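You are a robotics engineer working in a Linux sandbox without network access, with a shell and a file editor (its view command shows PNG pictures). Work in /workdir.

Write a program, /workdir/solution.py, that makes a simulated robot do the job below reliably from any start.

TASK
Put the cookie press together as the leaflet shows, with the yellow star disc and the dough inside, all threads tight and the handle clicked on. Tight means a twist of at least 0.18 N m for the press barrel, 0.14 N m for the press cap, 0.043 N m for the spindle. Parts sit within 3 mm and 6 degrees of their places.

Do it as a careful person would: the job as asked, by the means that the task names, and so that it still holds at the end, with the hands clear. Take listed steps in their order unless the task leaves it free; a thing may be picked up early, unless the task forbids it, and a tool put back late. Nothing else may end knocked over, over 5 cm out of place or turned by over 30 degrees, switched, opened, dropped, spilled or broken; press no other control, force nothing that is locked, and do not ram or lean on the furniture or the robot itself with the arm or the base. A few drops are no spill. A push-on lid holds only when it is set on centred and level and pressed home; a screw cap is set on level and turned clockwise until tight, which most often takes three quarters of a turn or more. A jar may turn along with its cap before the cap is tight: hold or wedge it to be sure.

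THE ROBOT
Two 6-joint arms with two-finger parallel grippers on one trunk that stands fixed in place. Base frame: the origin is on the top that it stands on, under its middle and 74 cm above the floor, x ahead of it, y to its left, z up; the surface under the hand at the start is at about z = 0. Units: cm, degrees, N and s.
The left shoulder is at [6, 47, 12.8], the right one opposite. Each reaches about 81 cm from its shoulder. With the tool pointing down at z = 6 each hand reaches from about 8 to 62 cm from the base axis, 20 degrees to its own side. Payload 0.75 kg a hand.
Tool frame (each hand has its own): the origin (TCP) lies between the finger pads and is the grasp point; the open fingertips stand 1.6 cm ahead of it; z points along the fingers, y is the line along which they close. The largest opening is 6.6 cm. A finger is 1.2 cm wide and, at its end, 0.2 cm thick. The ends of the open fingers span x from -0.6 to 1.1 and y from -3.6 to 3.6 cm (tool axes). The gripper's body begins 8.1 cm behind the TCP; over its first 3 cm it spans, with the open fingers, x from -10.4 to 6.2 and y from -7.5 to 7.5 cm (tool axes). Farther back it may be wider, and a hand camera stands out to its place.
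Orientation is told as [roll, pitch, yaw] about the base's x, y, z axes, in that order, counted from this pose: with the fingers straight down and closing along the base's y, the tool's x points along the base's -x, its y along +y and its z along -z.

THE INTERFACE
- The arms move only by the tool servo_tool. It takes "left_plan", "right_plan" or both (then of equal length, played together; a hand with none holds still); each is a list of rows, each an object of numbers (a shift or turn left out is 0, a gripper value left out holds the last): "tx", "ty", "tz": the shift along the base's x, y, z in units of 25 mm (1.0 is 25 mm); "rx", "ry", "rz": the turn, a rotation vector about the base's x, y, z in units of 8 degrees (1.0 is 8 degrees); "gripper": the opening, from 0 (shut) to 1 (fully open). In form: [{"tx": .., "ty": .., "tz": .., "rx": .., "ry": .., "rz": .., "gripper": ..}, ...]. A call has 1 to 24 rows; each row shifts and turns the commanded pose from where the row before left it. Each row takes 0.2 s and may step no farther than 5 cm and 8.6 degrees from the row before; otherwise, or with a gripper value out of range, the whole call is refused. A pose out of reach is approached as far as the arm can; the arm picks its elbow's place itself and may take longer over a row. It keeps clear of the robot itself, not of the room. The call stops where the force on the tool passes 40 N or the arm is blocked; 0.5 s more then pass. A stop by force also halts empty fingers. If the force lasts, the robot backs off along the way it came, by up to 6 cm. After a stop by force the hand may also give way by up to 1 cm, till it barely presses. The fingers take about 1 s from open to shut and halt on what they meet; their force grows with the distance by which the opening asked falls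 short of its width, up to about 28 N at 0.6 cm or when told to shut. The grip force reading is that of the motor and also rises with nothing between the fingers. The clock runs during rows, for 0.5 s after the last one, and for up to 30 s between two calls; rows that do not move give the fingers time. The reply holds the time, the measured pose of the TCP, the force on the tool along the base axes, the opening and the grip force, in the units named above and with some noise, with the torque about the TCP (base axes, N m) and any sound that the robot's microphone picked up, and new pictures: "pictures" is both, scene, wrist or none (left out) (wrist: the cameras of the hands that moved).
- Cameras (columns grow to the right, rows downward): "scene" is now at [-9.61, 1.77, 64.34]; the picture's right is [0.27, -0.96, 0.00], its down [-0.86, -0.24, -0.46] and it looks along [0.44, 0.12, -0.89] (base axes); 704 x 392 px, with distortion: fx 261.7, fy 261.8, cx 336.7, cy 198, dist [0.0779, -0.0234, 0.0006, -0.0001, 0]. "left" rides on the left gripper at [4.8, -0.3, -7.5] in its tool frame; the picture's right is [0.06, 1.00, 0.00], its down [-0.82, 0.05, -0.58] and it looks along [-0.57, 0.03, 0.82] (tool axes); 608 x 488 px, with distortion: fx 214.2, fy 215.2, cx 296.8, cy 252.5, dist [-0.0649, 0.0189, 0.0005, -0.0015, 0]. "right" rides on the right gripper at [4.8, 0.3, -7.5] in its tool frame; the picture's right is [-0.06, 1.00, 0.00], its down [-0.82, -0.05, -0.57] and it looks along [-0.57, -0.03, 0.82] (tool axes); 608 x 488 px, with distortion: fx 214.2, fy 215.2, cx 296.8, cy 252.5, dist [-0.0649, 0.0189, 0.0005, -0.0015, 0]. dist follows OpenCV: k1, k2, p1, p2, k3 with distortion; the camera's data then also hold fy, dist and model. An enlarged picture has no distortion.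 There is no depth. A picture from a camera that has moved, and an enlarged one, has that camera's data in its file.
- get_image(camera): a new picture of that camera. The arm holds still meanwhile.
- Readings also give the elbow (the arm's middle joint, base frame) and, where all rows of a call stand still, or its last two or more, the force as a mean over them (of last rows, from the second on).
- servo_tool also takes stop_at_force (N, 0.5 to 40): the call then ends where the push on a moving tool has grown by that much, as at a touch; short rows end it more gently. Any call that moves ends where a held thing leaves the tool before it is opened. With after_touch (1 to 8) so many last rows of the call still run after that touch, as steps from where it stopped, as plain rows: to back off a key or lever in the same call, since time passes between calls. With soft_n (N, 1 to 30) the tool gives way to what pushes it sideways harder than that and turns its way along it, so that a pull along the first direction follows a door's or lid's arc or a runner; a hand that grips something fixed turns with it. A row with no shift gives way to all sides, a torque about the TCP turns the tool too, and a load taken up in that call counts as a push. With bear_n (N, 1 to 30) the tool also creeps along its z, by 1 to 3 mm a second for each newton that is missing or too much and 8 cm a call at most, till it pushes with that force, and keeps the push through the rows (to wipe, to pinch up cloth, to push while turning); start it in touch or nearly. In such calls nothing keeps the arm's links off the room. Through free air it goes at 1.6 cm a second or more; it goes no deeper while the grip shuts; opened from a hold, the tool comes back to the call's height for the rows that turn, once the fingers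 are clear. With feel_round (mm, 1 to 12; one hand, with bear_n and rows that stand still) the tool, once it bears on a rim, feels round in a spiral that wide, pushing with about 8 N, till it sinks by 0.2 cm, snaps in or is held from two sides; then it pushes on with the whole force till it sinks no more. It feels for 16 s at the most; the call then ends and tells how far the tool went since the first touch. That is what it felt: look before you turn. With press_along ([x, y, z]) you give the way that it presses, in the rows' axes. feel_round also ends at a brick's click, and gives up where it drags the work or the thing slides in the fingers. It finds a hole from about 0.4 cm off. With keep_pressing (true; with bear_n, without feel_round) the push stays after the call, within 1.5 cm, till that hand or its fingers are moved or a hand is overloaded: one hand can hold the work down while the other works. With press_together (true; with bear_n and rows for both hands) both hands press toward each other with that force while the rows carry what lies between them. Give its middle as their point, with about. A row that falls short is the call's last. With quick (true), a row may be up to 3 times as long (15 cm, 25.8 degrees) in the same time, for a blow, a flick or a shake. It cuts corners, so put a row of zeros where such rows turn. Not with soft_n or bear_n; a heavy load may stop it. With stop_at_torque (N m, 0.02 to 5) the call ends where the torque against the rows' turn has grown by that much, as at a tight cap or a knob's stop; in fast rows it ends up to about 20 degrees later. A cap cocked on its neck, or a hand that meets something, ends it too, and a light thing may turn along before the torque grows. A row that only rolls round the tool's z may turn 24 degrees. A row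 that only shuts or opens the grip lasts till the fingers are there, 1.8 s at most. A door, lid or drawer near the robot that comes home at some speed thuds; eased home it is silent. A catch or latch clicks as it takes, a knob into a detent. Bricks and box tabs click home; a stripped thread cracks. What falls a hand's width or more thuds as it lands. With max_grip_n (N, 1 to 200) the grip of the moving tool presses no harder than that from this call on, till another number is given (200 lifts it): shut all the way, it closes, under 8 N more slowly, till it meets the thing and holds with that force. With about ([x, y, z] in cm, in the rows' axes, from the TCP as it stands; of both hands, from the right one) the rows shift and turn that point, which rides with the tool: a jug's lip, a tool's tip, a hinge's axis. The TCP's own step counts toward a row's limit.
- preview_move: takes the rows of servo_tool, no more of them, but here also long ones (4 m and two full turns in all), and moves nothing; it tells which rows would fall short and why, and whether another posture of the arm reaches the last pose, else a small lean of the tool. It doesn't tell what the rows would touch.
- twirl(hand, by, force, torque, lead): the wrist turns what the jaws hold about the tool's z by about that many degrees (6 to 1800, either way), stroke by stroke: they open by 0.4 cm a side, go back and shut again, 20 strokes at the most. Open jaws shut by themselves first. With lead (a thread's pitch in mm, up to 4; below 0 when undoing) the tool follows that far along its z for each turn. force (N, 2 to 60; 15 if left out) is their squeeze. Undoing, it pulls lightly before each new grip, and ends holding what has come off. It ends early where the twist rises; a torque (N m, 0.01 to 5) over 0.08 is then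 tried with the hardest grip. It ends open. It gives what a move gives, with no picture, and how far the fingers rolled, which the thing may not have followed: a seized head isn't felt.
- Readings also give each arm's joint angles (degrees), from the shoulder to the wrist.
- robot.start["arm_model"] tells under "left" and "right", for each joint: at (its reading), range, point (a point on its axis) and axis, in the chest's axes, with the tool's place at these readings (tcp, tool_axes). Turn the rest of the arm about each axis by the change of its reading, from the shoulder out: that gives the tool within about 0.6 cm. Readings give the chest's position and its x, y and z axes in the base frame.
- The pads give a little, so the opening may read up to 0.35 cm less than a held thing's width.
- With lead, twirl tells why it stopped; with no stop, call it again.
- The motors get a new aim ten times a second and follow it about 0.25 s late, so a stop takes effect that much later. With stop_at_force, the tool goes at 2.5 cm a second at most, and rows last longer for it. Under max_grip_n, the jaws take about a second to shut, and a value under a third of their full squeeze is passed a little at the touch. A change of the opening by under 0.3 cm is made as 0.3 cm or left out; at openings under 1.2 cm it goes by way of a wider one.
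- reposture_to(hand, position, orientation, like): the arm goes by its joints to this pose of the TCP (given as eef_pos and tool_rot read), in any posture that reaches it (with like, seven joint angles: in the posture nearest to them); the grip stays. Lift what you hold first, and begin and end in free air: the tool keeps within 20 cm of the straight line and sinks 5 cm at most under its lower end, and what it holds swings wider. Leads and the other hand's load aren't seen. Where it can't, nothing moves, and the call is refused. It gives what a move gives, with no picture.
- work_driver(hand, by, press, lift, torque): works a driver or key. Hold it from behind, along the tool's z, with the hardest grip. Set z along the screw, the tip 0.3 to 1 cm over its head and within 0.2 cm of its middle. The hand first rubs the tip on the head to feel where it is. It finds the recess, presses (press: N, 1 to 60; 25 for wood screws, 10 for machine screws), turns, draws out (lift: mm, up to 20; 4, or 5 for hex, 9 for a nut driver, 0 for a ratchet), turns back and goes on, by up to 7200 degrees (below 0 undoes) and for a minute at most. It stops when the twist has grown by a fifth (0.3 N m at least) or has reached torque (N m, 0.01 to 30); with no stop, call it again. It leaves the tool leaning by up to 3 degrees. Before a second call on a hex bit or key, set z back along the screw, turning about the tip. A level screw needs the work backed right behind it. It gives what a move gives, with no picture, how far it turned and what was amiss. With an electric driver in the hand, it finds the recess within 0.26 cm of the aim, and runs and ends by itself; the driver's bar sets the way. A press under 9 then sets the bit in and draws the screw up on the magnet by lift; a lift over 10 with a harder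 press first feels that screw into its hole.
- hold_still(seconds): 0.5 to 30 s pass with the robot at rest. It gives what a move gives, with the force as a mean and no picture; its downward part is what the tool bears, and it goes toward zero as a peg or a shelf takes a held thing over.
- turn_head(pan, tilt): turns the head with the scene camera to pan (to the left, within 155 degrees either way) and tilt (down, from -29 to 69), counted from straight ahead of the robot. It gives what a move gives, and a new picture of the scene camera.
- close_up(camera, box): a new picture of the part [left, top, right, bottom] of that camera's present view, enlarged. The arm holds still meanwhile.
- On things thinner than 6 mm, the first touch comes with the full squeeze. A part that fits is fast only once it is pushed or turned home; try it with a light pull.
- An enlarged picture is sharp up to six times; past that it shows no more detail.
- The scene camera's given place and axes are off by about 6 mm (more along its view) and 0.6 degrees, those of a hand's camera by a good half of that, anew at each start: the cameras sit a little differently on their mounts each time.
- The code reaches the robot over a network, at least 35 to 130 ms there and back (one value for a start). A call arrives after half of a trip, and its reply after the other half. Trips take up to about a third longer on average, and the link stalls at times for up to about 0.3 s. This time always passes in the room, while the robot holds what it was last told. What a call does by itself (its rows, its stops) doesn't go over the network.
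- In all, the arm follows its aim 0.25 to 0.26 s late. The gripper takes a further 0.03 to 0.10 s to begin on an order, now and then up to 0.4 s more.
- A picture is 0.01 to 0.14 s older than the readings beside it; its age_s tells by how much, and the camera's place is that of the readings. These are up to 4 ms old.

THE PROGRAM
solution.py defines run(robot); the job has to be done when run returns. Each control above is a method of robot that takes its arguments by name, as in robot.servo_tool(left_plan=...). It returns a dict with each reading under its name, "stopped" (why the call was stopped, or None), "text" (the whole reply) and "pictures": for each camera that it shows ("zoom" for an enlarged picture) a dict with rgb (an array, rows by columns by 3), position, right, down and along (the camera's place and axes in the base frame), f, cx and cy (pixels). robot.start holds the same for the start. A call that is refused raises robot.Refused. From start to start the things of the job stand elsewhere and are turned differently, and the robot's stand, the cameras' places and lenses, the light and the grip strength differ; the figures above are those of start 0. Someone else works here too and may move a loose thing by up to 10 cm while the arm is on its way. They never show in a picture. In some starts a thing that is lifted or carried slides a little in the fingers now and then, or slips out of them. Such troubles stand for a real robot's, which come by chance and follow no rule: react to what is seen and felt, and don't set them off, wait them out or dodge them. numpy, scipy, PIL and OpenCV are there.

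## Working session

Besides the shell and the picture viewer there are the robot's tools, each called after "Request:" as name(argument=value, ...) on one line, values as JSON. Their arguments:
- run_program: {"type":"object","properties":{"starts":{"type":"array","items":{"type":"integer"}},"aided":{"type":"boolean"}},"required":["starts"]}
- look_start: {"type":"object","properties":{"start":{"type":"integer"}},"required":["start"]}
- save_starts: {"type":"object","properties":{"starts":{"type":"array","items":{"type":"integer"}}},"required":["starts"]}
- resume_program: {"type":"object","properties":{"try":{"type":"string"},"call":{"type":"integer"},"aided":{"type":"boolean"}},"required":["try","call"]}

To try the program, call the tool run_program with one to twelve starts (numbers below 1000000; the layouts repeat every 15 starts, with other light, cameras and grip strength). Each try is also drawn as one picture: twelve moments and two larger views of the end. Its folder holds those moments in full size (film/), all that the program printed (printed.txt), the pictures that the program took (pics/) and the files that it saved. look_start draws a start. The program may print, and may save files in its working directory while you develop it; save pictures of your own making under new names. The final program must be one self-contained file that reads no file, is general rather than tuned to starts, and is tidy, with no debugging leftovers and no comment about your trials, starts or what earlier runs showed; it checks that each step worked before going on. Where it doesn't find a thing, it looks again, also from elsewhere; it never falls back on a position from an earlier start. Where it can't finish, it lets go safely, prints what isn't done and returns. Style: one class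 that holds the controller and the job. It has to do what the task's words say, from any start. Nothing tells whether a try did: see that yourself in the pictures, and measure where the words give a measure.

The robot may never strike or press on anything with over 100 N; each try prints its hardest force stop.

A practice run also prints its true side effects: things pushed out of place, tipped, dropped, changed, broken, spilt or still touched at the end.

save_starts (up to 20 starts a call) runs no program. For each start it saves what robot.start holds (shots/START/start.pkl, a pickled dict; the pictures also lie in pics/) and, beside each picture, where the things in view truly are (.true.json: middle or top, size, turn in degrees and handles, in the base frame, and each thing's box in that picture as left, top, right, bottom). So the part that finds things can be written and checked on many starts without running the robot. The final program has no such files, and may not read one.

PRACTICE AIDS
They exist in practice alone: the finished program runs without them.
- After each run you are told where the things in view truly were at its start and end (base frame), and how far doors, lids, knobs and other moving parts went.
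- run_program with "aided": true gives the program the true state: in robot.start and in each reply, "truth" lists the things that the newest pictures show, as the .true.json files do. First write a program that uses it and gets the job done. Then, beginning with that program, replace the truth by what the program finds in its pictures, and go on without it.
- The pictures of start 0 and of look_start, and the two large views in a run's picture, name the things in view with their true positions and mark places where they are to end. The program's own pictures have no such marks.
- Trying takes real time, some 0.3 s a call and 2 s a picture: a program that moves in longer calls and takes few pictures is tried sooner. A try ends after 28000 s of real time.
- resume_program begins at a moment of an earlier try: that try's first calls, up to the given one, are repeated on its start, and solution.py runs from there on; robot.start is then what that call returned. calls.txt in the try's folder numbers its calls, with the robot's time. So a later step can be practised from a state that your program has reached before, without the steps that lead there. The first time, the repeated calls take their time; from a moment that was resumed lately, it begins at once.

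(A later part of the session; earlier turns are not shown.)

```bash
cd /workdir; ls; ls src dev; wc -l src/*.py dev/*.py; cat src/a_base.py src/b_shapes.py
```

```text
dev
mk.sh
pics
runs
shots
solution.py
src
start0
dev:
B.pkl
a1.py
a2.py
a3.py
a4.py
a5.py
a6.py
b1.py
base.py
cam.py
collect.py
dims.pkl
e1.py
e2.py
e3.py
e4.py
e5.py
e6.py
exp.py
fit0.py
fitself.py
fitself2.py
harness.py
kin.py
ld.py
mont.py
off.py
probe.py
t1.py
v1.py
x3.pkl
x4.pkl
zs.py

src:
a_base.py
b_shapes.py
c_vision.py
d_motion.py
e_see.py
   153 src/a_base.py
   133 src/b_shapes.py
   255 src/c_vision.py
   237 src/d_motion.py
   174 src/e_see.py
     8 dev/a1.py
    25 dev/a2.py
    13 dev/a3.py
    31 dev/a4.py
     8 dev/a5.py
    11 dev/a6.py
    23 dev/b1.py
    53 dev/base.py
    23 dev/cam.py
    44 dev/collect.py
    19 dev/e1.py
    26 dev/e2.py
    24 dev/e3.py
    10 dev/e4.py
    18 dev/e5.py
    23 dev/e6.py
   200 dev/exp.py
   123 dev/fit0.py
    27 dev/fitself.py
    35 dev/fitself2.py
    31 dev/harness.py
    21 dev/kin.py
    18 dev/ld.py
    15 dev/mont.py
    21 dev/off.py
    27 dev/probe.py
    13 dev/t1.py
     8 dev/v1.py
    10 dev/zs.py
  1860 total
"""Put the cookie press together: foot ring, star disc, barrel, dough, piston, cap, spindle, handle.

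Units are cm, degrees and N. A pose is a 4x4 matrix. Joints are counted the same way on both arms
(waist, shoulder, elbow, forearm roll, wrist pitch, wrist roll); a growing wrist roll is clockwise
seen from above when the fingers point down.
"""
from functools import cache
from types import SimpleNamespace as Record

import cv2
import numpy as np
from scipy.spatial.transform import Rotation

# ---------------------------------------------------------------- geometry

X, Y, Z = np.eye(3)
DOWN = np.diag([-1.0, 1.0, -1.0])


def norm(v):
    return np.linalg.norm(v, axis=-1)


def unit(v):
    return v / (norm(v)[..., None] + 1e-12)


def turn(vector):
    return Rotation.from_rotvec(vector, degrees=True).as_matrix()


def turn_of(matrix):
    return Rotation.from_matrix(matrix).as_rotvec(degrees=True)


def pose(place=(0, 0, 0), axes=np.eye(3)):
    place, axes = np.asarray(place, float), np.asarray(axes)
    result = np.zeros(np.broadcast_shapes(place.shape[:-1], axes.shape[:-2]) + (4, 4))
    result[..., :3, :3], result[..., :3, 3], result[..., 3, 3] = axes, place, 1
    return result


def inverse(T):
    back = np.swapaxes(T[..., :3, :3], -1, -2)
    return pose(-(back @ T[..., :3, 3:])[..., 0], back)


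def carry(T, points):
    """Points (..., n, 3) taken through the poses T."""
    return points @ np.swapaxes(T[..., :3, :3], -1, -2) + T[..., None, :3, 3]


def moved(T, step):
    """T shifted by step[:3] and turned about its own origin by step[3:]."""
    return pose(T[..., :3, 3] + step[..., :3], turn(step[..., 3:]) @ T[..., :3, :3])


def step_between(A, B):
    turned = turn_of(B[..., :3, :3] @ np.swapaxes(A[..., :3, :3], -1, -2))
    return np.concatenate([B[..., :3, 3] - A[..., :3, 3], turned], -1)


def shifted(T, shift):
    return pose(T[..., :3, 3] + shift, T[..., :3, :3])


def about(axis, degrees):
    return turn(np.multiply.outer(degrees, axis).reshape(-1, 3)).reshape(np.shape(degrees) + (3, 3))


def tilt_of(T):
    """Angle between a pose's z and the vertical, 0 to 180."""
    return np.degrees(np.arccos(np.clip(T[..., 2, 2], -1, 1)))


# ---------------------------------------------------------------- the arms

HANDS = ("left", "right")
SHOULDER = {"left": np.array([6.0, 47.0, 12.8]), "right": np.array([6.0, -47.0, 12.8])}
UPPER_ARM, FOREARM, WRIST_TO_TCP, UPPER_ARM_KINK = 30.59, 30.0, 19.97, 11.22
JOINT_LOW = np.array([-170, -100, 33, -120, 16, -168])
JOINT_HIGH = np.array([170, 66, 172, 120, 122, 168])
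JOINT_STIFFNESS = np.array([43, 265, 227, 10, 37, 10.4])      # N m / rad
JOINT_PLAY = np.array([0.3, 1.0, 0.8, 0.45, 0.35, 0.3])       # width of each joint's friction band
JOINT_SAG = np.array([0, -0.8, -0.5, 0, -0.1, 0])             # command minus reading, mid-band
FULL_OPENING, FINGER_TIP = 6.6, 1.6


def links(hand, q):
    """Elbow, wrist and the frames after each joint, for joint vectors (..., 6)."""
    q = np.asarray(q, float)
    frames = [about(Z, q[..., 0])]
    for joint, axis in zip(range(1, 6), (Y, Y, Z, Y, Z)):
        frames.append(frames[-1] @ about(axis, q[..., joint]))
    elbow = SHOULDER[hand] + UPPER_ARM * frames[1] @ about(Y, UPPER_ARM_KINK)[:, 2]
    return elbow, elbow + FOREARM * frames[2][..., 2], frames


def forward(hand, q):
    _, wrist, frames = links(hand, q)
    return pose(wrist + WRIST_TO_TCP * frames[5][..., 2], frames[5])


def solve(hand, T):
    """Joints for the tool poses T; the elbow comes out stretched where T is out of reach."""
    d = T[..., :3, 3] - WRIST_TO_TCP * T[..., :3, 2] - SHOULDER[hand]
    waist = np.degrees(np.arctan2(d[..., 1], d[..., 0]))
    cos = (norm(d) ** 2 - UPPER_ARM ** 2 - FOREARM ** 2) / (2 * UPPER_ARM * FOREARM)
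    bend = np.arccos(np.clip(cos, -1, 1))
    upper = (np.arctan2(norm(d[..., :2]), d[..., 2])
             - np.arctan2(FOREARM * np.sin(bend), UPPER_ARM + FOREARM * np.cos(bend)))
    shoulder, elbow = np.degrees(upper) - UPPER_ARM_KINK, np.degrees(bend) + UPPER_ARM_KINK
    M = np.swapaxes(about(Z, waist) @ about(Y, shoulder + elbow), -1, -2) @ T[..., :3, :3]
    wrist = np.degrees([np.arctan2(M[..., 1, 2], M[..., 0, 2]), np.arccos(np.clip(M[..., 2, 2], -1, 1)),
                        np.arctan2(M[..., 2, 1], -M[..., 2, 0])])
    return np.stack([waist, shoulder, elbow, *wrist], -1)


def jacobian(hand, q):
    """Shift (cm) and turn (degrees) of the tool for one degree of each joint."""
    elbow, wrist, frames = links(hand, q)
    tcp = wrist + WRIST_TO_TCP * frames[5][:, 2]
    axes = np.array([frame[:, k] for frame, k in zip(frames, (2, 1, 1, 2, 1, 2))])
    levers = tcp - np.array([SHOULDER[hand]] * 2 + [elbow] + [wrist] * 3)
    return np.vstack([np.radians(np.cross(axes, levers).T), axes.T])


def in_range(q):
    return ((q >= JOINT_LOW) & (q <= JOINT_HIGH)).all(-1)


def hand_balls(width):
    """Balls (x, y, z, radius) in the tool frame that cover the gripper at an opening."""
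    balls = []
    for back in (0.25, 0.8, 1.5, 2.3, 3.2, 4.3, 5.6, 7.0, 8.5):
        radius = max(0.25, 0.1 + 0.205 * back)
        for x in {min(-0.6 + radius, 0.25), 0.25, max(1.1 - radius, 0.25)}:
            balls += [(x, side * (width / 2 + radius), FINGER_TIP - back, radius) for side in (-1, 1)]
    balls += [(x, y, -10, 2.2) for x in (-1.5, 1.5) for y in (-5.4, -2.7, 0, 2.7, 5.4)]
    balls += [(4.4, y, -8.6, 2.4) for y in (-0.8, 0.8)]
    return np.array(balls + [(-4.5, 0, -11.8, 2.6), (-8.4, 0, -11.8, 2.6), (0, 0, -14, 4), (0, 0, -19, 3.6)])


def arm_balls(hand, q, width):
    """Middles (..., n, 3) and radii (n) of balls that cover hand and arm."""
    elbow, wrist, frames = links(hand, q)
    balls = hand_balls(width)
    share = np.linspace(0.15, 1, 7)[:, None]
    middles = [carry(pose(wrist + WRIST_TO_TCP * frames[5][..., 2], frames[5]), balls[:, :3]),
               wrist[..., None, :] + share * (elbow - wrist)[..., None, :],
               elbow[..., None, :] + share[:4] * (SHOULDER[hand] - elbow)[..., None, :]]
    return np.concatenate(middles, -2), np.concatenate([balls[:, 3], np.full(11, 3.8)])


# ---------------------------------------------------------------- the things

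def tube(radius, bottom, top, bore=0.0, taper=0.0):
    return Record(round=True, outer=radius, inner=bore, bottom=bottom, top=top, taper=taper)


def slab(half_length, half_width, bottom, top, taper=0.0):
    return Record(round=False, outer=half_length, inner=half_width, bottom=bottom, top=top, taper=taper)


def shape(solids, colour=None, rims=(), walls=(), lines=(), ridges=()):
    """Solids, colour and the edges that show: circles (radius, z), flanks (radius, z, z), straight
    lines (two ends) and bright circles. The origin is the middle of the underside, z the axis."""
    height = max(s.top for s in solids)
    size = max(np.hypot(np.hypot(s.outer, 0 if s.round else s.inner), max(s.top - height / 2, height / 2 - s.bottom))
               for s in solids)
    return Record(solids=solids, colour=colour, rims=rims, walls=walls, lines=np.array(lines), ridges=ridges,
                  height=height, size=size, middle=height / 2 * Z)


def loop(corners):
    return list(zip(corners, corners[1:] + corners[:1]))


def disc(colour):
    return shape([tube(2.45, 0, 0.4)], colour, rims=[(2.45, 0), (2.45, 0.4)])


# Ranges of log(red / green), log(green / blue) and log brightness, counted from the table's grey.
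COLOURS = {
    "red": [(0.7, 3), (-0.5, 0.6), (-2, 0.5)],
    "yellow": [(0.05, 0.45), (0.75, 3), (-0.6, 1)],
    "green": [(-2, -0.35), (0.25, 1.5), (-1.2, 0.5)],
    "blue": [(-1.2, -0.15), (-1.3, -0.3), (-1.2, 0.5)],
    "beige": [(0.08, 0.5), (0.28, 0.9), (-0.6, 1)],
    "white": [(-0.08, 0.16), (-0.06, 0.24), (0.1, 2)],
    "metal": [(-0.2, 0.15), (-0.2, 0.2), (-1.2, 2)],
    "clear": [(-3, 3), (-3, 3), (-0.6, 2)],
}
WING = [(-3.5, 2.05), (3.5, 2.05), (4, 1.55), (4, 0.5), (3.5, 0), (-3.5, 0), (-4, 0.5), (-4, 1.55)]
ARM_BASE = [tube(11.8, 0, 2.2), tube(9.8, 2.2, 7.5), tube(5.5, 7.5, 12)]
SHAPES = {
    "ring": shape([tube(4.0, 0, 0.25, 1.82), tube(4.0, 0.25, 1.35, 1.82, 0.95), tube(2.95, 1.35, 2.7, 2.55)], "metal",
                  rims=[(4.0, 0.25), (2.97, 1.3), (2.95, 2.7), (2.67, 2.7), (1.82, 1.35)], walls=[(2.95, 1.3, 2.7)]),
    "disc": disc("yellow"),
    "barrel": shape([tube(2.5, 0, 10.5, 2.2)], "clear", walls=[(2.5, 1.2, 9.3)],
                    ridges=[(2.49, z) for z in (0.2, 0.5, 0.8, 9.6, 9.9, 10.2)]),
    "dough": shape([tube(2.0, 0, 7.2)], "beige", rims=[(1.93, 0.1), (1.93, 7.1)], walls=[(2.0, 0.2, 7.0)]),
    "piston": shape([tube(2.1, 0, 1.2), tube(0.9, 1.2, 2.7)], "white",
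                    rims=[(2.08, 0.05), (2.08, 1.18), (0.9, 1.2), (0.87, 2.66)], walls=[(2.1, 0, 1.2), (0.9, 1.2, 2.7)]),
    "cap": shape([tube(2.9, 0, 1.65, 0.8), tube(1.2, 1.65, 2.6, 0.8)], "red",
                 rims=[(2.92, 0.1), (2.83, 1.65), (1.2, 1.65), (1.2, 2.62), (0.8, 2.62)], walls=[(2.9, 0, 1.65)]),
    "spindle": shape([tube(0.6, 0, 6.8), tube(0.8, 6.8, 8.8), tube(0.4, 8.8, 10)], "metal",
                     rims=[(0.6, 0), (0.8, 6.9), (0.74, 8.78), (0.38, 9.93)],
                     walls=[(0.6, 0, 6.8), (0.8, 6.8, 8.8), (0.4, 8.8, 10)]),
    "handle": shape([tube(1.1, 0, 2.3), slab(3.8, 0.45, 0, 2.05)], "red", rims=[(1.1, 0), (1.0, 2.25)],
                    walls=[(1.1, 0, 2.1)], lines=[edge for y in (-0.45, 0.45) for edge in loop([(x, y, z) for x, z in WING])]
                    + [((x, -0.45, z), (x, 0.45, z)) for x, z in WING]),
    "green disc": disc("green"),
    "blue disc": disc("blue"),
    "block": shape([tube(3, 0, 0.75), tube(1.6, 0.75, 3.6, 0.83)], "beige",
                   rims=[(3, 0), (2.98, 0.75), (1.6, 0.75), (1.6, 3.6), (0.85, 3.6)], walls=[(1.6, 0.75, 3.6)]),
    "saucer": shape([tube(5.6, 0, 0.7)], "white", rims=[(5.6, 0.7)]),
    "board": shape([slab(11.5, 3.5, 0, 1.2)]),
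    "leaflet": shape([slab(21, 9.65, 0, 26.5, 0.364)], "white",
                     lines=loop([(-21, -9.65, 0), (21, -9.65, 0), (21, 0, 26.5), (-21, 0, 26.5)])),
    "mast foot": shape([tube(5.3, 0, 6)]),
    "mast": shape([tube(2.3, 0, 62)]),
    "left base": shape(ARM_BASE),
    "right base": shape(ARM_BASE),
}
ROBOT_BODY = {"mast foot": pose(), "mast": pose(2.5 * X, turn(-17 * Y)),
              "left base": pose(SHOULDER["left"] * [1, 1, 0]), "right base": pose(SHOULDER["right"] * [1, 1, 0])}
THREAD_PITCH = 0.3
TABLE_CELLS = [np.array([x, y, 2.0]) for x in range(-8, 57, 8) for y in range(-52, 53, 8)]


def distance(name, points):
    """Signed distance of points, given in a thing's own frame, from its surface."""
    x, y, z = np.moveaxis(points, -1, 0)
    radial, nearest = np.hypot(x, y), np.inf
    for s in SHAPES[name].solids:
        drawn_in, slant = s.taper * (np.clip(z, s.bottom, s.top) - s.bottom), np.hypot(1, s.taper)
        if s.round:
            side = np.maximum((radial - s.outer + drawn_in) / slant, s.inner - radial if s.inner else -np.inf)
        else:
            side = np.maximum(np.abs(x) - s.outer, (np.abs(y) - s.inner + drawn_in) / slant)
        end = np.maximum(s.bottom - z, z - s.top)
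        outside = np.hypot(np.maximum(side, 0), np.maximum(end, 0))
        nearest = np.minimum(nearest, outside + np.minimum(np.maximum(side, end), 0))
    return nearest


def circle(radius, z, count):
    angle = np.linspace(0, 2 * np.pi, count, endpoint=False)
    return np.stack([radius * np.cos(angle), radius * np.sin(angle), np.full(count, z)], -1)


@cache
def hull(name):
    """Points spread over the outside of a thing."""
    points = []
    for s in SHAPES[name].solids:
        for z in np.linspace(s.bottom, s.top, int((s.top - s.bottom) / 2.5) + 2):
            if s.round:
                points += list(circle(s.outer - s.taper * (z - s.bottom), z, 12))
            else:
                half = s.inner - s.taper * (z - s.bottom)
                points += [(x, y, z) for x in np.linspace(-s.outer, s.outer, 5) for y in (-half, half)]
    return np.array(points)


@cache
def flesh(name):
    """Points spread through the inside of a thing."""
    looks = SHAPES[name]
    points = looks.middle + np.random.default_rng(0).uniform(-1, 1, (20000, 3)) * looks.size
    return points[distance(name, points) < -0.1][:50]


def resting(name, tilt=0, level=0.0, yaws=None):
    """Poses of a thing that rests at a level, tipped by tilt about its x, with its middle over the origin."""
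    if yaws is None:
        turns_with_yaw = tilt % 180 or not all(s.round for s in SHAPES[name].solids)
        yaws = range(0, 180 if tilt in (0, 180) or name in ("barrel", "dough") else 360, 12) if turns_with_yaw else [0]
    poses = []
    for yaw in yaws:
        axes = turn(yaw * Z) @ turn(tilt * X)
        place = -axes @ SHAPES[name].middle
        poses.append(pose([*place[:2], level - (hull(name) @ axes.T)[:, 2].min()], axes))
    return poses
```

```bash
cd /workdir; cat src/c_vision.py
```

```text
# ---------------------------------------------------------------- pictures

def outline(name, eye):
    """Points along a thing's edges as an eye in its frame sees them, their directions, and which are bright lines."""
    looks, points, ways = SHAPES[name], [], []
    spacing = max(0.45, looks.size / 16)
    for radius, z in [*looks.rims, *looks.ridges]:
        points.append(circle(radius, z, 10 + int(4 * radius / spacing)))
        ways.append(np.cross(Z, points[-1]))
    bright = np.concatenate([np.full(len(p), k >= len(looks.rims)) for k, p in enumerate(points)] + [[]])
    lines = list(looks.lines)
    for radius, bottom, top in looks.walls:
        aside = np.degrees(np.arccos(min(radius / (norm(eye[:2]) + 1e-9), 1)))
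        for angle in (aside, -aside) if aside else ():
            foot = turn(angle * Z) @ unit(eye * [1, 1, 0]) * radius
            lines.append((foot + bottom * Z, foot + top * Z))
    for a, b in lines:
        count = int(norm(b - a) / spacing) + 1
        points.append(a + np.outer((np.arange(count) + 0.5) / count, b - a))
        ways.append(np.tile(b - a, (count, 1)))
    points = np.vstack(points)
    return points, unit(np.vstack(ways)), np.r_[bright, np.zeros(len(points) - len(bright))] > 0


def shaded(points, eye, blockers):
    """Which points are hidden from the eye by blockers, a list of (name, pose)."""
    rays, hidden = unit(eye - points), np.zeros(len(points), bool)
    for name, T in blockers:
        looks = SHAPES[name]
        offset = T[:3, 3] + T[:3, :3] @ looks.middle - points
        along = (offset * rays).sum(1)
        half = np.sqrt(np.maximum(looks.size ** 2 - norm(offset) ** 2 + along ** 2, 0))
        near = ~hidden & (half > 0) & (along + half > 0.1)
        if looks.colour != "clear" and near.any():
            first, last = np.maximum(along - half, 0.1)[near], np.minimum(along + half, norm(eye - points))[near]
            reach = first[:, None] + np.outer(last - first, np.linspace(0, 1, 36) ** 1.4)
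            probes = points[near, None] + reach[..., None] * rays[near, None]
            hidden[near] = (distance(name, carry(inverse(T), probes)) < -0.04).any(1)
    return hidden


def camera_pose(picture):
    axes = np.array([picture["right"], picture["down"], picture["along"]], float).T
    return pose(picture["position"], Rotation.from_matrix(axes).as_matrix())


def pixels(picture, points):
    """Where points of the camera's frame appear in a picture."""
    x, y = np.moveaxis(np.clip(points[..., :2] / np.maximum(points[..., 2:], 1e-3), -3, 3), -1, 0)
    k1, k2, p1, p2, k3 = picture.get("dist", np.zeros(5))
    r2 = x * x + y * y
    swell = 1 + r2 * (k1 + r2 * (k2 + r2 * k3))
    swell = np.where(r2 < 3.5, swell, 2)
    u = x * swell + 2 * p1 * x * y + p2 * (r2 + 2 * x * x)
    v = y * swell + 2 * p2 * x * y + p1 * (r2 + 2 * y * y)
    return np.stack([picture["f"] * u + picture["cx"], picture.get("fy", picture["f"]) * v + picture["cy"]], -1)


def sample(image, places, border=cv2.BORDER_REPLICATE):
    return cv2.remap(image, places.astype(np.float32), None, cv2.INTER_LINEAR, borderMode=border)


def blur(image, sigma):
    return cv2.GaussianBlur(image, (0, 0), sigma)


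def view_of(camera, picture):
    """A picture with the table's grey, by which colours are judged, and the part that the black robot leaves free."""
    rgb = cv2.medianBlur(np.ascontiguousarray(picture["rgb"]), 5).astype(np.float32) + 1
    light, rows = rgb.mean(2), len(rgb)
    upper = rgb[:rows // 2, 100:-100] if camera in HANDS else rgb[rows // 4:3 * rows // 4, 200:-200]
    plain = upper[(upper.max(2) < 1.45 * upper.min(2)) & (upper.mean(2) > 0.55 * np.percentile(light, 80))]
    grey = np.median(plain, axis=0)
    dark = cv2.morphologyEx((rgb.max(2) < 0.5 * grey.max()).astype(np.uint8), cv2.MORPH_OPEN, np.ones((3, 3)))
    _, labels, stats, _ = cv2.connectedComponentsWithStats(dark)
    robot = dark * (stats[labels, cv2.CC_STAT_AREA] > 5000)
    free = cv2.erode(1 - robot, np.ones((7, 7)), borderType=cv2.BORDER_CONSTANT, borderValue=0)
    return Record(camera=camera, pictures=[picture | {"rgb": picture["rgb"].astype(np.float32) / grey}],
                  free=free.astype(np.float32), patches={})


def add_detail(view, zoom):
    """Add an enlarged picture to a view, brought to the same brightness and colour."""
    whole, rgb = view.pictures[0], zoom["rgb"].astype(np.float32)
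    v, u = np.mgrid[:rgb.shape[0]:4, :rgb.shape[1]:4]
    rays = np.dstack([(u - zoom["cx"]) / zoom["f"], (v - zoom["cy"]) / zoom["f"], np.ones(u.shape)])
    ratio = blur(sample(whole["rgb"], pixels(whole, rays)) + 0.01, 2) / blur(rgb[::4, ::4] + 1, 2)
    view.pictures.append(zoom | {"rgb": rgb * np.median(ratio, axis=(0, 1))})


def cut(view, middle, half, scale):
    """The view as a camera would show it that looks straight at middle: 2 * half cm wide, scale pixels to a cm."""
    depth, ahead = norm(middle), unit(middle)
    right = unit(np.cross(Y, ahead))
    axes, centre = np.stack([right, np.cross(ahead, right), ahead], 1), int(half * scale)
    u, v = np.meshgrid(*[np.arange(-centre, centre + 1) / scale] * 2)
    rays = np.stack([u, v, np.full_like(u, depth)], -1) @ axes.T
    for k, picture in enumerate(view.pictures):
        places, native = pixels(picture, rays), picture["f"] / middle[2]
        inside = ((places > 1) & (places < np.array(picture["rgb"].shape[1::-1]) - 2)).all(-1)
        if k == 0:
            image, free = np.ones_like(rays, np.float32), sample(view.free, places, cv2.BORDER_CONSTANT) > 0.9
            sharpness = native
        if inside.any():
            source = blur(picture["rgb"], 0.4 * native / scale) if native > 1.2 * scale else picture["rgb"]
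            image[inside] = sample(source, places)[inside]
            sharpness = native if inside[centre, centre] else sharpness
    return Record(image=image, free=free, frame=pose(axes=axes), depth=depth, scale=scale, centre=centre,
                  sharpness=sharpness, cues={})


def spots(patch, points):
    """Where points of a patch's frame appear in it."""
    return patch.centre + patch.scale * patch.depth * points[..., :2] / points[..., 2:]


def drawn(patch, name, T, blockers):
    """The edges of a thing at T that nothing hides: points (patch frame), spots, normals, brightness flags."""
    points, ways, bright = outline(name, inverse(T)[:3, 3])
    points, ways = carry(T, points), ways @ T[:3, :3].T
    own = (points[:, 2] > 1) & ~shaded(points, np.zeros(3), [(name, T)])
    keep = own & ~shaded(points, np.zeros(3), blockers)
    at = spots(patch, points[keep])
    normals = unit(spots(patch, points[keep] + 0.01 * ways[keep]) - at)[:, ::-1] * [1, -1]
    return Record(points=points[keep], at=at, normals=normals, bright=bright[keep], whole=own.sum() + 1e-9)


def cues(patch, colour):
    """For each pixel of a patch: how clearly an edge runs there, and how well it agrees with a colour.

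    An edge is two planes: for clear things the way in which it grows brighter, else twice its angle."""
    if colour not in patch.cues:
        image = blur(np.log(patch.image + 0.25), 1.2 if colour == "clear" else 0.9)
        gx, gy = cv2.Sobel(image, -1, 1, 0) / 8, cv2.Sobel(image, -1, 0, 1) / 8
        if colour == "clear":
            slope = np.dstack([gx.mean(2), gy.mean(2)])
            edge = slope / np.hypot(norm(slope), 0.008)[..., None]
        else:
            xx, yy, xy = (gx * gx).mean(2), (gy * gy).mean(2), (gx * gy).mean(2)
            edge = np.dstack([xx - yy, 2 * xy]) / (xx + yy + 0.012 ** 2)[..., None]
        red, green, blue = np.moveaxis(np.log(blur(patch.image, 0.9) + 0.03), -1, 0)
        agrees = patch.free * 1.0
        for value, (low, high) in zip((red - green, green - blue, (red + green + blue) / 3), COLOURS[colour]):
            agrees *= np.clip(1 - np.maximum(low - value, value - high) / 0.08, 0, 1)
        patch.cues[colour] = edge * patch.free[..., None], agrees
    return patch.cues[colour]


def scores(patch, name, T, blockers, shifts):
    """How well a thing at T explains a patch, for each whole-pixel shift of its image, and how much of it shows."""
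    def under(image, at):
        u, v = np.moveaxis(np.clip(np.rint(at).astype(int) + shifts[:, None], 0, len(image) - 1), -1, 0)
        return image[v, u]

    edge, agrees = cues(patch, SHAPES[name].colour)
    edges = drawn(patch, name, T, blockers)
    at, whole, (nx, ny) = edges.at, edges.whole, edges.normals.T
    wanted = np.stack([nx * nx - ny * ny, 2 * nx * ny], -1)
    if SHAPES[name].colour == "clear" and len(at):
        side = ((at - at[:, None]) * edges.normals[:, None]).sum(-1)
        inward = 1 * (side.min(1) > -0.8) - 1 * (side.max(1) < 0.8)
        at, wanted = at[inward != 0], (edges.normals * inward[:, None])[inward != 0]
        whole *= (len(at) + 1) / len(inward)
    along, seen = (under(edge, at) * wanted).sum((1, 2)), under(patch.free, at).sum(1)
    body = carry(T, flesh(name))
    body = spots(patch, body[~shaded(body, np.zeros(3), blockers)])
    coloured = (under(agrees, body).sum(1) + 0.5) / (under(patch.free, body).sum(1) + 1)
    return along / (seen + 0.15 * whole) * np.minimum(coloured / 0.7, 1), seen / whole


def square(reach, pace=1):
    span = np.arange(-int(reach), int(reach) + 1, pace)
    return np.stack(np.meshgrid(span, span), -1).reshape(-1, 2)


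def sensitivity(patch, edges, middle):
    """How far each edge point moves along its normal for a shift, and a turn about middle."""
    depth = edges.points[:, 2:]
    push = np.hstack([edges.normals, -(edges.normals * edges.points[:, :2]).sum(1, keepdims=True) / depth])
    push *= patch.depth / depth
    return np.hstack([push, np.radians(np.cross(edges.points - middle, push))])


def locate(patch, name, T, blockers, prior):
    """The step within the prior that suits a patch best: any shift across it, with the likeliest distortion."""
    middle = patch.depth * Z
    lateral = np.linalg.inv(prior[:2, :2] + 0.07 ** 2 * np.eye(2))
    shifts = square(3.6 * patch.scale / np.sqrt(np.linalg.eigvalsh(lateral)[0]))
    surprise = ((shifts @ lateral) * shifts).sum(1) / patch.scale ** 2
    shifts, surprise = shifts[surprise < 13], surprise[surprise < 13]
    follows = prior[:, :2] @ lateral
    sizes, axes = np.linalg.eigh(prior - follows @ prior[:2])
    root = axes * np.sqrt(np.maximum(sizes, 0))
    effect = sensitivity(patch, drawn(patch, name, T, []), middle) @ root
    sizes, axes = np.linalg.eigh(effect.T @ effect / len(effect))
    pace = 1.1 / patch.scale / np.sqrt(sizes[-1])
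    best = -1, None
    for amount in pace * np.arange(-min(int(2.6 / pace), 12), min(int(2.6 / pace), 12) + 1):
        step = amount * root @ axes[:, -1]
        score = scores(patch, name, moved_about(T, step, middle), blockers, shifts)[0] - 0.004 * (surprise + amount ** 2)
        if score.max() > best[0]:
            best = score.max(), step + follows @ shifts[score.argmax()] / patch.scale
    return best[1]


def lever(arm):
    """Takes a shift and turn of a frame to those of a point that lies arm away from its origin."""
    return np.block([[np.eye(3), np.radians(np.cross(np.eye(3), arm).T)], [np.zeros((3, 3)), np.eye(3)]])


def moved_about(T, step, point):
    return moved(T, np.r_[step[:3] + (turn(step[3:]) - np.eye(3)) @ (T[:3, 3] - point), step[3:]])


def snap(patch, edges, reach):
    """For each edge point: how far (cm) along its normal the nearest clear edge lies, and a weight."""
    offsets = np.arange(-np.ceil(reach * patch.scale) - 3, np.ceil(reach * patch.scale) + 3.1)
    places = edges.at[:, None] + offsets[:, None] * edges.normals[:, None]
    aside = edges.normals[:, None, ::-1] * [1, -1] * 0.12 * patch.scale
    profile = sum(sample(patch.image, places + k * aside) for k in (-1, 0, 1)) / 3
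    light = profile.mean(2)
    step = norm(profile[:, 3:-1] - profile[:, 1:-3]) / np.sqrt(3)
    ridge = light[:, 2:-2] - np.maximum(light[:, 4:], light[:, :-4]) * 0.5 - 0.25 * (light[:, 4:] + light[:, :-4])
    strength, offsets = np.where(edges.bright[:, None], ridge * 1.5, step), offsets[3:-3]
    before, here, after = strength[:, :-2], strength[:, 1:-1], strength[:, 2:]
    worth = (here >= before) * (here >= after) * np.clip(here, 0, 0.12) * np.exp(-1.4 * (offsets / patch.scale / reach) ** 2)
    best = np.arange(len(worth)), worth.argmax(1)
    between = 0.5 * (before - after)[best] / np.minimum((before - 2 * here + after)[best], -1e-6)
    free = sample(patch.free.astype(np.float32), edges.at[None])[0] > 0.9
    weight = free * (worth[best] > 0.004) * np.clip(here[best] / 0.06, 0, 1)
    return (offsets[best[1]] + np.clip(between, -1, 1)) / patch.scale, weight, free


def fit(patch, name, T, blockers, prior, step):
    """Refine the step (shift and turn about its middle) that lays a thing's edges on a patch's.

    Returns the step, the information matrix and vector of the measurement, and the share of edges that fit."""
    middle = carry(T, SHAPES[name].middle[None])[0]
    noise = 0.02 + 0.35 / patch.sharpness
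    for reach in 2 * noise + np.array([0.22, 0.14, 0.08, 0.04, 0.03, 0.03]) * 20 / patch.scale:
        edges = drawn(patch, name, moved_about(T, step, middle), blockers)
        if len(edges.at) < 8:
            return step, np.zeros((6, 6)), np.zeros(6), 0
        miss, weight, free = snap(patch, edges, reach)
        J = sensitivity(patch, edges, middle + step[:3])
        target = miss + J @ step
        for _ in range(3):
            left = (target - J @ step) / max(noise, 0.3 * reach)
            weights = weight / (1 + left ** 2) / (2 * noise) ** 2
            information, pull = J.T @ (J * weights[:, None]), J.T @ (target * weights)
            step = prior @ np.linalg.solve(information @ prior + np.eye(6), pull)
    close = np.abs(target - J @ step) < 1.5 * noise
    return step, information, pull, (close * np.minimum(2 * weight, 1)).sum() / max(free.sum(), 8)
```

```bash
cd /workdir; cat src/d_motion.py
```

```text
# ---------------------------------------------------------------- the job

Setback = RuntimeError
CAMERAS = {"left": "left camera", "right": "right camera", "scene": "scene camera"}


def row(step):
    return dict(zip(("tx", "ty", "tz", "rx", "ry", "rz"), (step / [2.5, 2.5, 2.5, 8, 8, 8]).tolist()))


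def steps_along(hand, path):
    poses = forward(hand, path)
    return step_between(poses[:-1], poses[1:])


class CookiePress:
    """Controller of both arms, the estimate of what lies where, and the steps of the leaflet."""

    def __init__(self, robot):
        self.robot, self.last = robot, robot.start
        self.random = np.random.default_rng(0)
        self.arms = {hand: Record(command=self.reading(hand), sag=JOINT_SAG.copy(), adrift=True, offsets=np.zeros(6),
                                  seen_at=self.reading(hand)) for hand in HANDS}
        self.frames = {}
        self.slots = {name: slice(6 * k, 6 * k + 6) for k, name in enumerate([*HANDS, *CAMERAS.values(), *SHAPES])}
        self.covariance = np.zeros((6 * len(self.slots),) * 2)
        for hand in HANDS:
            self.doubt(hand, [1.0, 0.6, 0.9, 2.7, 1.7, 3.0])
            mount = inverse(self.tool(hand)) @ camera_pose(robot.start["pictures"][hand])
            self.put(CAMERAS[hand], mount, [0.3] * 3 + [0.35] * 3, hand)

    # ---- readings

    def call(self, control, **arguments):
        reply = getattr(self.robot, control)(**arguments)
        if "left_eef_pos" in reply:
            self.last = reply
        return reply

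    def reading(self, hand):
        """The joints as the motors read them."""
        axes = Rotation.from_euler("xyz", self.last[hand + "_tool_rot"], degrees=True).as_matrix() @ DOWN
        return solve(hand, pose(self.last[hand + "_eef_pos"], axes))

    def joints(self, hand):
        return self.reading(hand) + self.arms[hand].offsets

    def tool(self, hand):
        return forward(hand, self.joints(hand))

    def width(self, hand):
        return self.last[hand + "_gripper_width"]

    # ---- moving a soft arm

    def servo(self, hand, rows, **options):
        arm = self.arms[hand]
        for first in range(0, len(rows), 24):
            reply = self.call("servo_tool", **{hand + "_plan": rows[first:first + 24]}, **options)
            if reply["stopped"] or "out of reach" in reply["text"]:
                arm.command, arm.adrift = self.reading(hand), True
                raise Setback(reply["stopped"] or f"the {hand} hand fell short")

    def anchor(self, hand):
        """Give the arm a fresh command where it stands, so that the command is known exactly."""
        arm = self.arms[hand]
        T = forward(hand, self.reading(hand) + arm.sag)
        place = T[:3, 3].round(2)
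        angles = Rotation.from_matrix(T[:3, :3] @ DOWN).as_euler("xyz", degrees=True).round(1)
        self.call("reposture_to", hand=hand, position=place.tolist(), orientation=angles.tolist(),
                  like=list(self.last[hand + "_joint angles"]))
        arm.command = solve(hand, pose(place, Rotation.from_euler("xyz", angles, degrees=True).as_matrix() @ DOWN))
        arm.adrift = False

    def drive(self, hand, commands, rest=0):
        """Send joint commands, one row each where the row limits allow."""
        arm = self.arms[hand]
        rows = []
        for step in steps_along(hand, np.vstack([arm.command, commands])):
            count = int(max(norm(step[:3]) / 4.8, norm(step[3:]) / 8.5)) + 1
            rows += [row(step / count)] * count
        arm.command = np.array(commands[-1])
        self.servo(hand, rows + [{}] * rest)

    def learn_sag(self, hand, before, way):
        """Update the middle of each joint's friction band after it was driven one way."""
        arm, now = self.arms[hand], self.reading(hand)
        followed = ((now - before) * way > 0.04) | (np.abs(now - before) > 1)
        sag = arm.command - now - way * JOINT_PLAY * np.where(followed, 0.4, 0.25)
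        arm.sag = np.where(way != 0, sag, arm.sag)

    def follow(self, hand, path):
        """Lead the joints along a path, commanding ahead of each by its friction."""
        arm = self.arms[hand]
        before = q = self.reading(hand)
        lead, way, commands = arm.command - q, np.zeros(6), []
        for target in path - arm.offsets:
            moves = np.abs(target - q) > 0.1
            way, q = np.where(moves, np.sign(target - q), way), np.where(moves, target, q)
            lead = np.where(way != 0, arm.sag + 0.4 * way * JOINT_PLAY, lead)
            commands.append(q + lead)
        self.drive(hand, commands, rest=1)
        self.learn_sag(hand, before, way)

    def line(self, hand, A, B, pace):
        """Joints along the straight line between two tool poses, pace cm to a row."""
        step = step_between(A, B)
        count = int(max(norm(step[:3]) / pace, norm(step[3:]) / 7)) + 1
        return solve(hand, moved(A, np.outer(np.arange(1, count + 1) / count, step)))

    def slide(self, hand, T, pace=1.5):
        path = self.line(hand, self.tool(hand), T, pace)
        if np.abs(np.diff(np.vstack([self.joints(hand), path]), axis=0)).max() > 40:
            raise Setback(f"no straight way for the {hand} hand")
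        self.follow(hand, path)

    def nudge(self, hand, T):
        """One small move toward T that leaves those joints alone whose friction would spoil it."""
        arm, before = self.arms[hand], self.reading(hand)
        weights = np.array([1, 1, 0.7, 0.12, 0.12, 0.03])
        J, miss = jacobian(hand, self.joints(hand)) * weights[:, None], step_between(self.tool(hand), T) * weights
        free = np.ones(6, bool)
        while free.any():
            change = np.zeros(6)
            change[free] = np.linalg.lstsq(J[:, free], miss, rcond=None)[0]
            lead = arm.sag + 0.4 * np.sign(change) * JOINT_PLAY
            slack = np.abs(before + lead - arm.command)
            least = np.array([.025, .04, .04, .3, .06, .5]) + slack * np.array([.05, .25, .2, .5, .3, .5])
            worth = np.where(free, np.abs(change) / least, np.inf)
            if worth.min() >= 1:
                self.drive(hand, [np.where(free, before + change + lead, arm.command)])
                self.learn_sag(hand, before, np.sign(change))
                return True
            free[worth.argmin()] = False
        return False

    def creep(self, hand, T, pace=0.5, within=0.06):
        """Go straight to T in short steps, each corrected by the readings."""
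        start = self.tool(hand)
        step = step_between(start, T)
        count = int(norm(step[:3]) / pace) + 1
        for k in range(1, count + 1):
            self.nudge(hand, moved(start, step * k / count))
        for _ in range(4):
            if norm((self.tool(hand) - T)[:3, 3] * [1, 1, 0.5]) < within or not self.nudge(hand, T):
                break

    def set_fingers(self, hand, width, force=200):
        self.servo(hand, [{"gripper": min(width / FULL_OPENING, 1)}, {}], max_grip_n=force)

    # ---- keeping clear

    def clearance(self, hand, q, width, load=(), ignore=(), others=None):
        """Least gap between the arm, at joints q (n, 6), and the room; load: (name, pose in the tool)."""
        middles, radii = arm_balls(hand, q, width)
        radii = radii + 0.7 * (radii > 2)
        for name, T in load:
            points = carry(forward(hand, q), carry(T, hull(name)))
            middles, radii = np.concatenate([middles, points], -2), np.append(radii, np.zeros(points.shape[-2]))
        gap = (middles[..., 2] - radii).min(-1)
        for name, T in (ROBOT_BODY | self.things() | (others or {})).items():
            if name not in ignore and not self.rides_on(name, hand):
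                gap = np.minimum(gap, (distance(name, carry(inverse(T), middles)) - radii).min(-1))
        return gap

    def load(self, hand):
        back = inverse(self.tool(hand))
        return [(name, back @ T) for name, T in self.things().items() if self.rides_on(name, hand)]

    def spread(self, hand, corners, pace):
        """Joint vectors along straight joint-space legs, close enough together for one row each."""
        path = [corners[0]]
        for a, b in zip(corners, corners[1:]):
            steps = steps_along(hand, np.linspace(a, b, 9))
            count = int(8 * max(norm(steps[:, :3]).max() / pace, norm(steps[:, 3:]).max() / 7.5) + 0.95)
            path += list(np.linspace(a, b, count + 1)[1:])

    def detours(self, hand, start, goal):
        """Lists of corners between two joint vectors, the low and direct ones first."""
        yield []
        ends = forward(hand, np.array([start, goal]))
        inward = unit((SHOULDER[hand] - ends[:, :3, 3]) * [1, 1, 0])
        for level in np.arange(ends[:, 2, 3].min(), 38, 2.5):
            rise = np.outer(np.maximum(level - ends[:, 2, 3], 0), Z)
            for pull in (0, 5, 12):
                yield list(solve(hand, shifted(ends, rise + pull * inward)))
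        for _ in range(300):
            shifts = self.random.normal(size=(2, 3)) * 7 + np.outer(self.random.uniform(0, 22, 2), Z)
            vias = solve(hand, shifted(ends, shifts))
            vias[:, 5] = self.random.permutation([start[5], goal[5], start[5], goal[5], *vias[:, 5]])[:2]
            yield list(vias)

    def allowed(self, hand, path):
        """Whether the robot would follow a path that begins where the hand is without meeting itself."""
        arm = self.arms[hand]
        picks = np.unique(np.linspace(0, len(path) - 1, 24).round().astype(int))
        rows = [row(step) for step in steps_along(hand, np.vstack([arm.command, path[picks] - arm.offsets + arm.sag]))]
        return "fall short" not in self.call("preview_move", **{hand + "_plan": rows})["text"]

    def route(self, hand, goal, margin=1.2):
        """A path to the joints goal that keeps the hand and what it holds clear of everything, or None."""
        if self.arms[hand].adrift:
            self.anchor(hand)
        start, width, load = self.joints(hand), self.width(hand), self.load(hand)
        ends = np.array([start, goal])
        end_gaps, refusals = self.clearance(hand, ends, width, load), 0
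        for corners in self.detours(hand, start, goal):
            if corners and not in_range(np.array(corners)).all():
                continue
            path = self.spread(hand, [start, *corners, goal], 2 if load else 2.8)
            from_ends = np.abs(path - ends[:, None]).max(-1)
            wanted = np.minimum(margin + 0.4 * refusals, (end_gaps[:, None] - 0.15 + 0.05 * from_ends).min(0))
            if (self.clearance(hand, path, width, load) > wanted).all():
                if self.allowed(hand, path):
                    return path
                refusals += 1
                if refusals == 4:
                    break
        return None

    def travel(self, hand, goal, margin=1.2):
        path = self.route(hand, goal, margin)
        if path is None:
            raise Setback(f"no free way for the {hand} hand")
        self.follow(hand, path)

    def parked(self, hand):
        return solve(hand, pose(SHOULDER[hand] * [1, 1, 0] + [15, 0, 29], DOWN))

    def fold_away(self, hand):
        """Draw the hand in, higher than anything on the table, and swing it to its own side."""
        self.anchor(hand)
        start, goal = self.joints(hand), self.parked(hand)
        self.follow(hand, self.spread(hand, [start, np.r_[start[0], goal[1:5], start[5]], goal], 3))
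```

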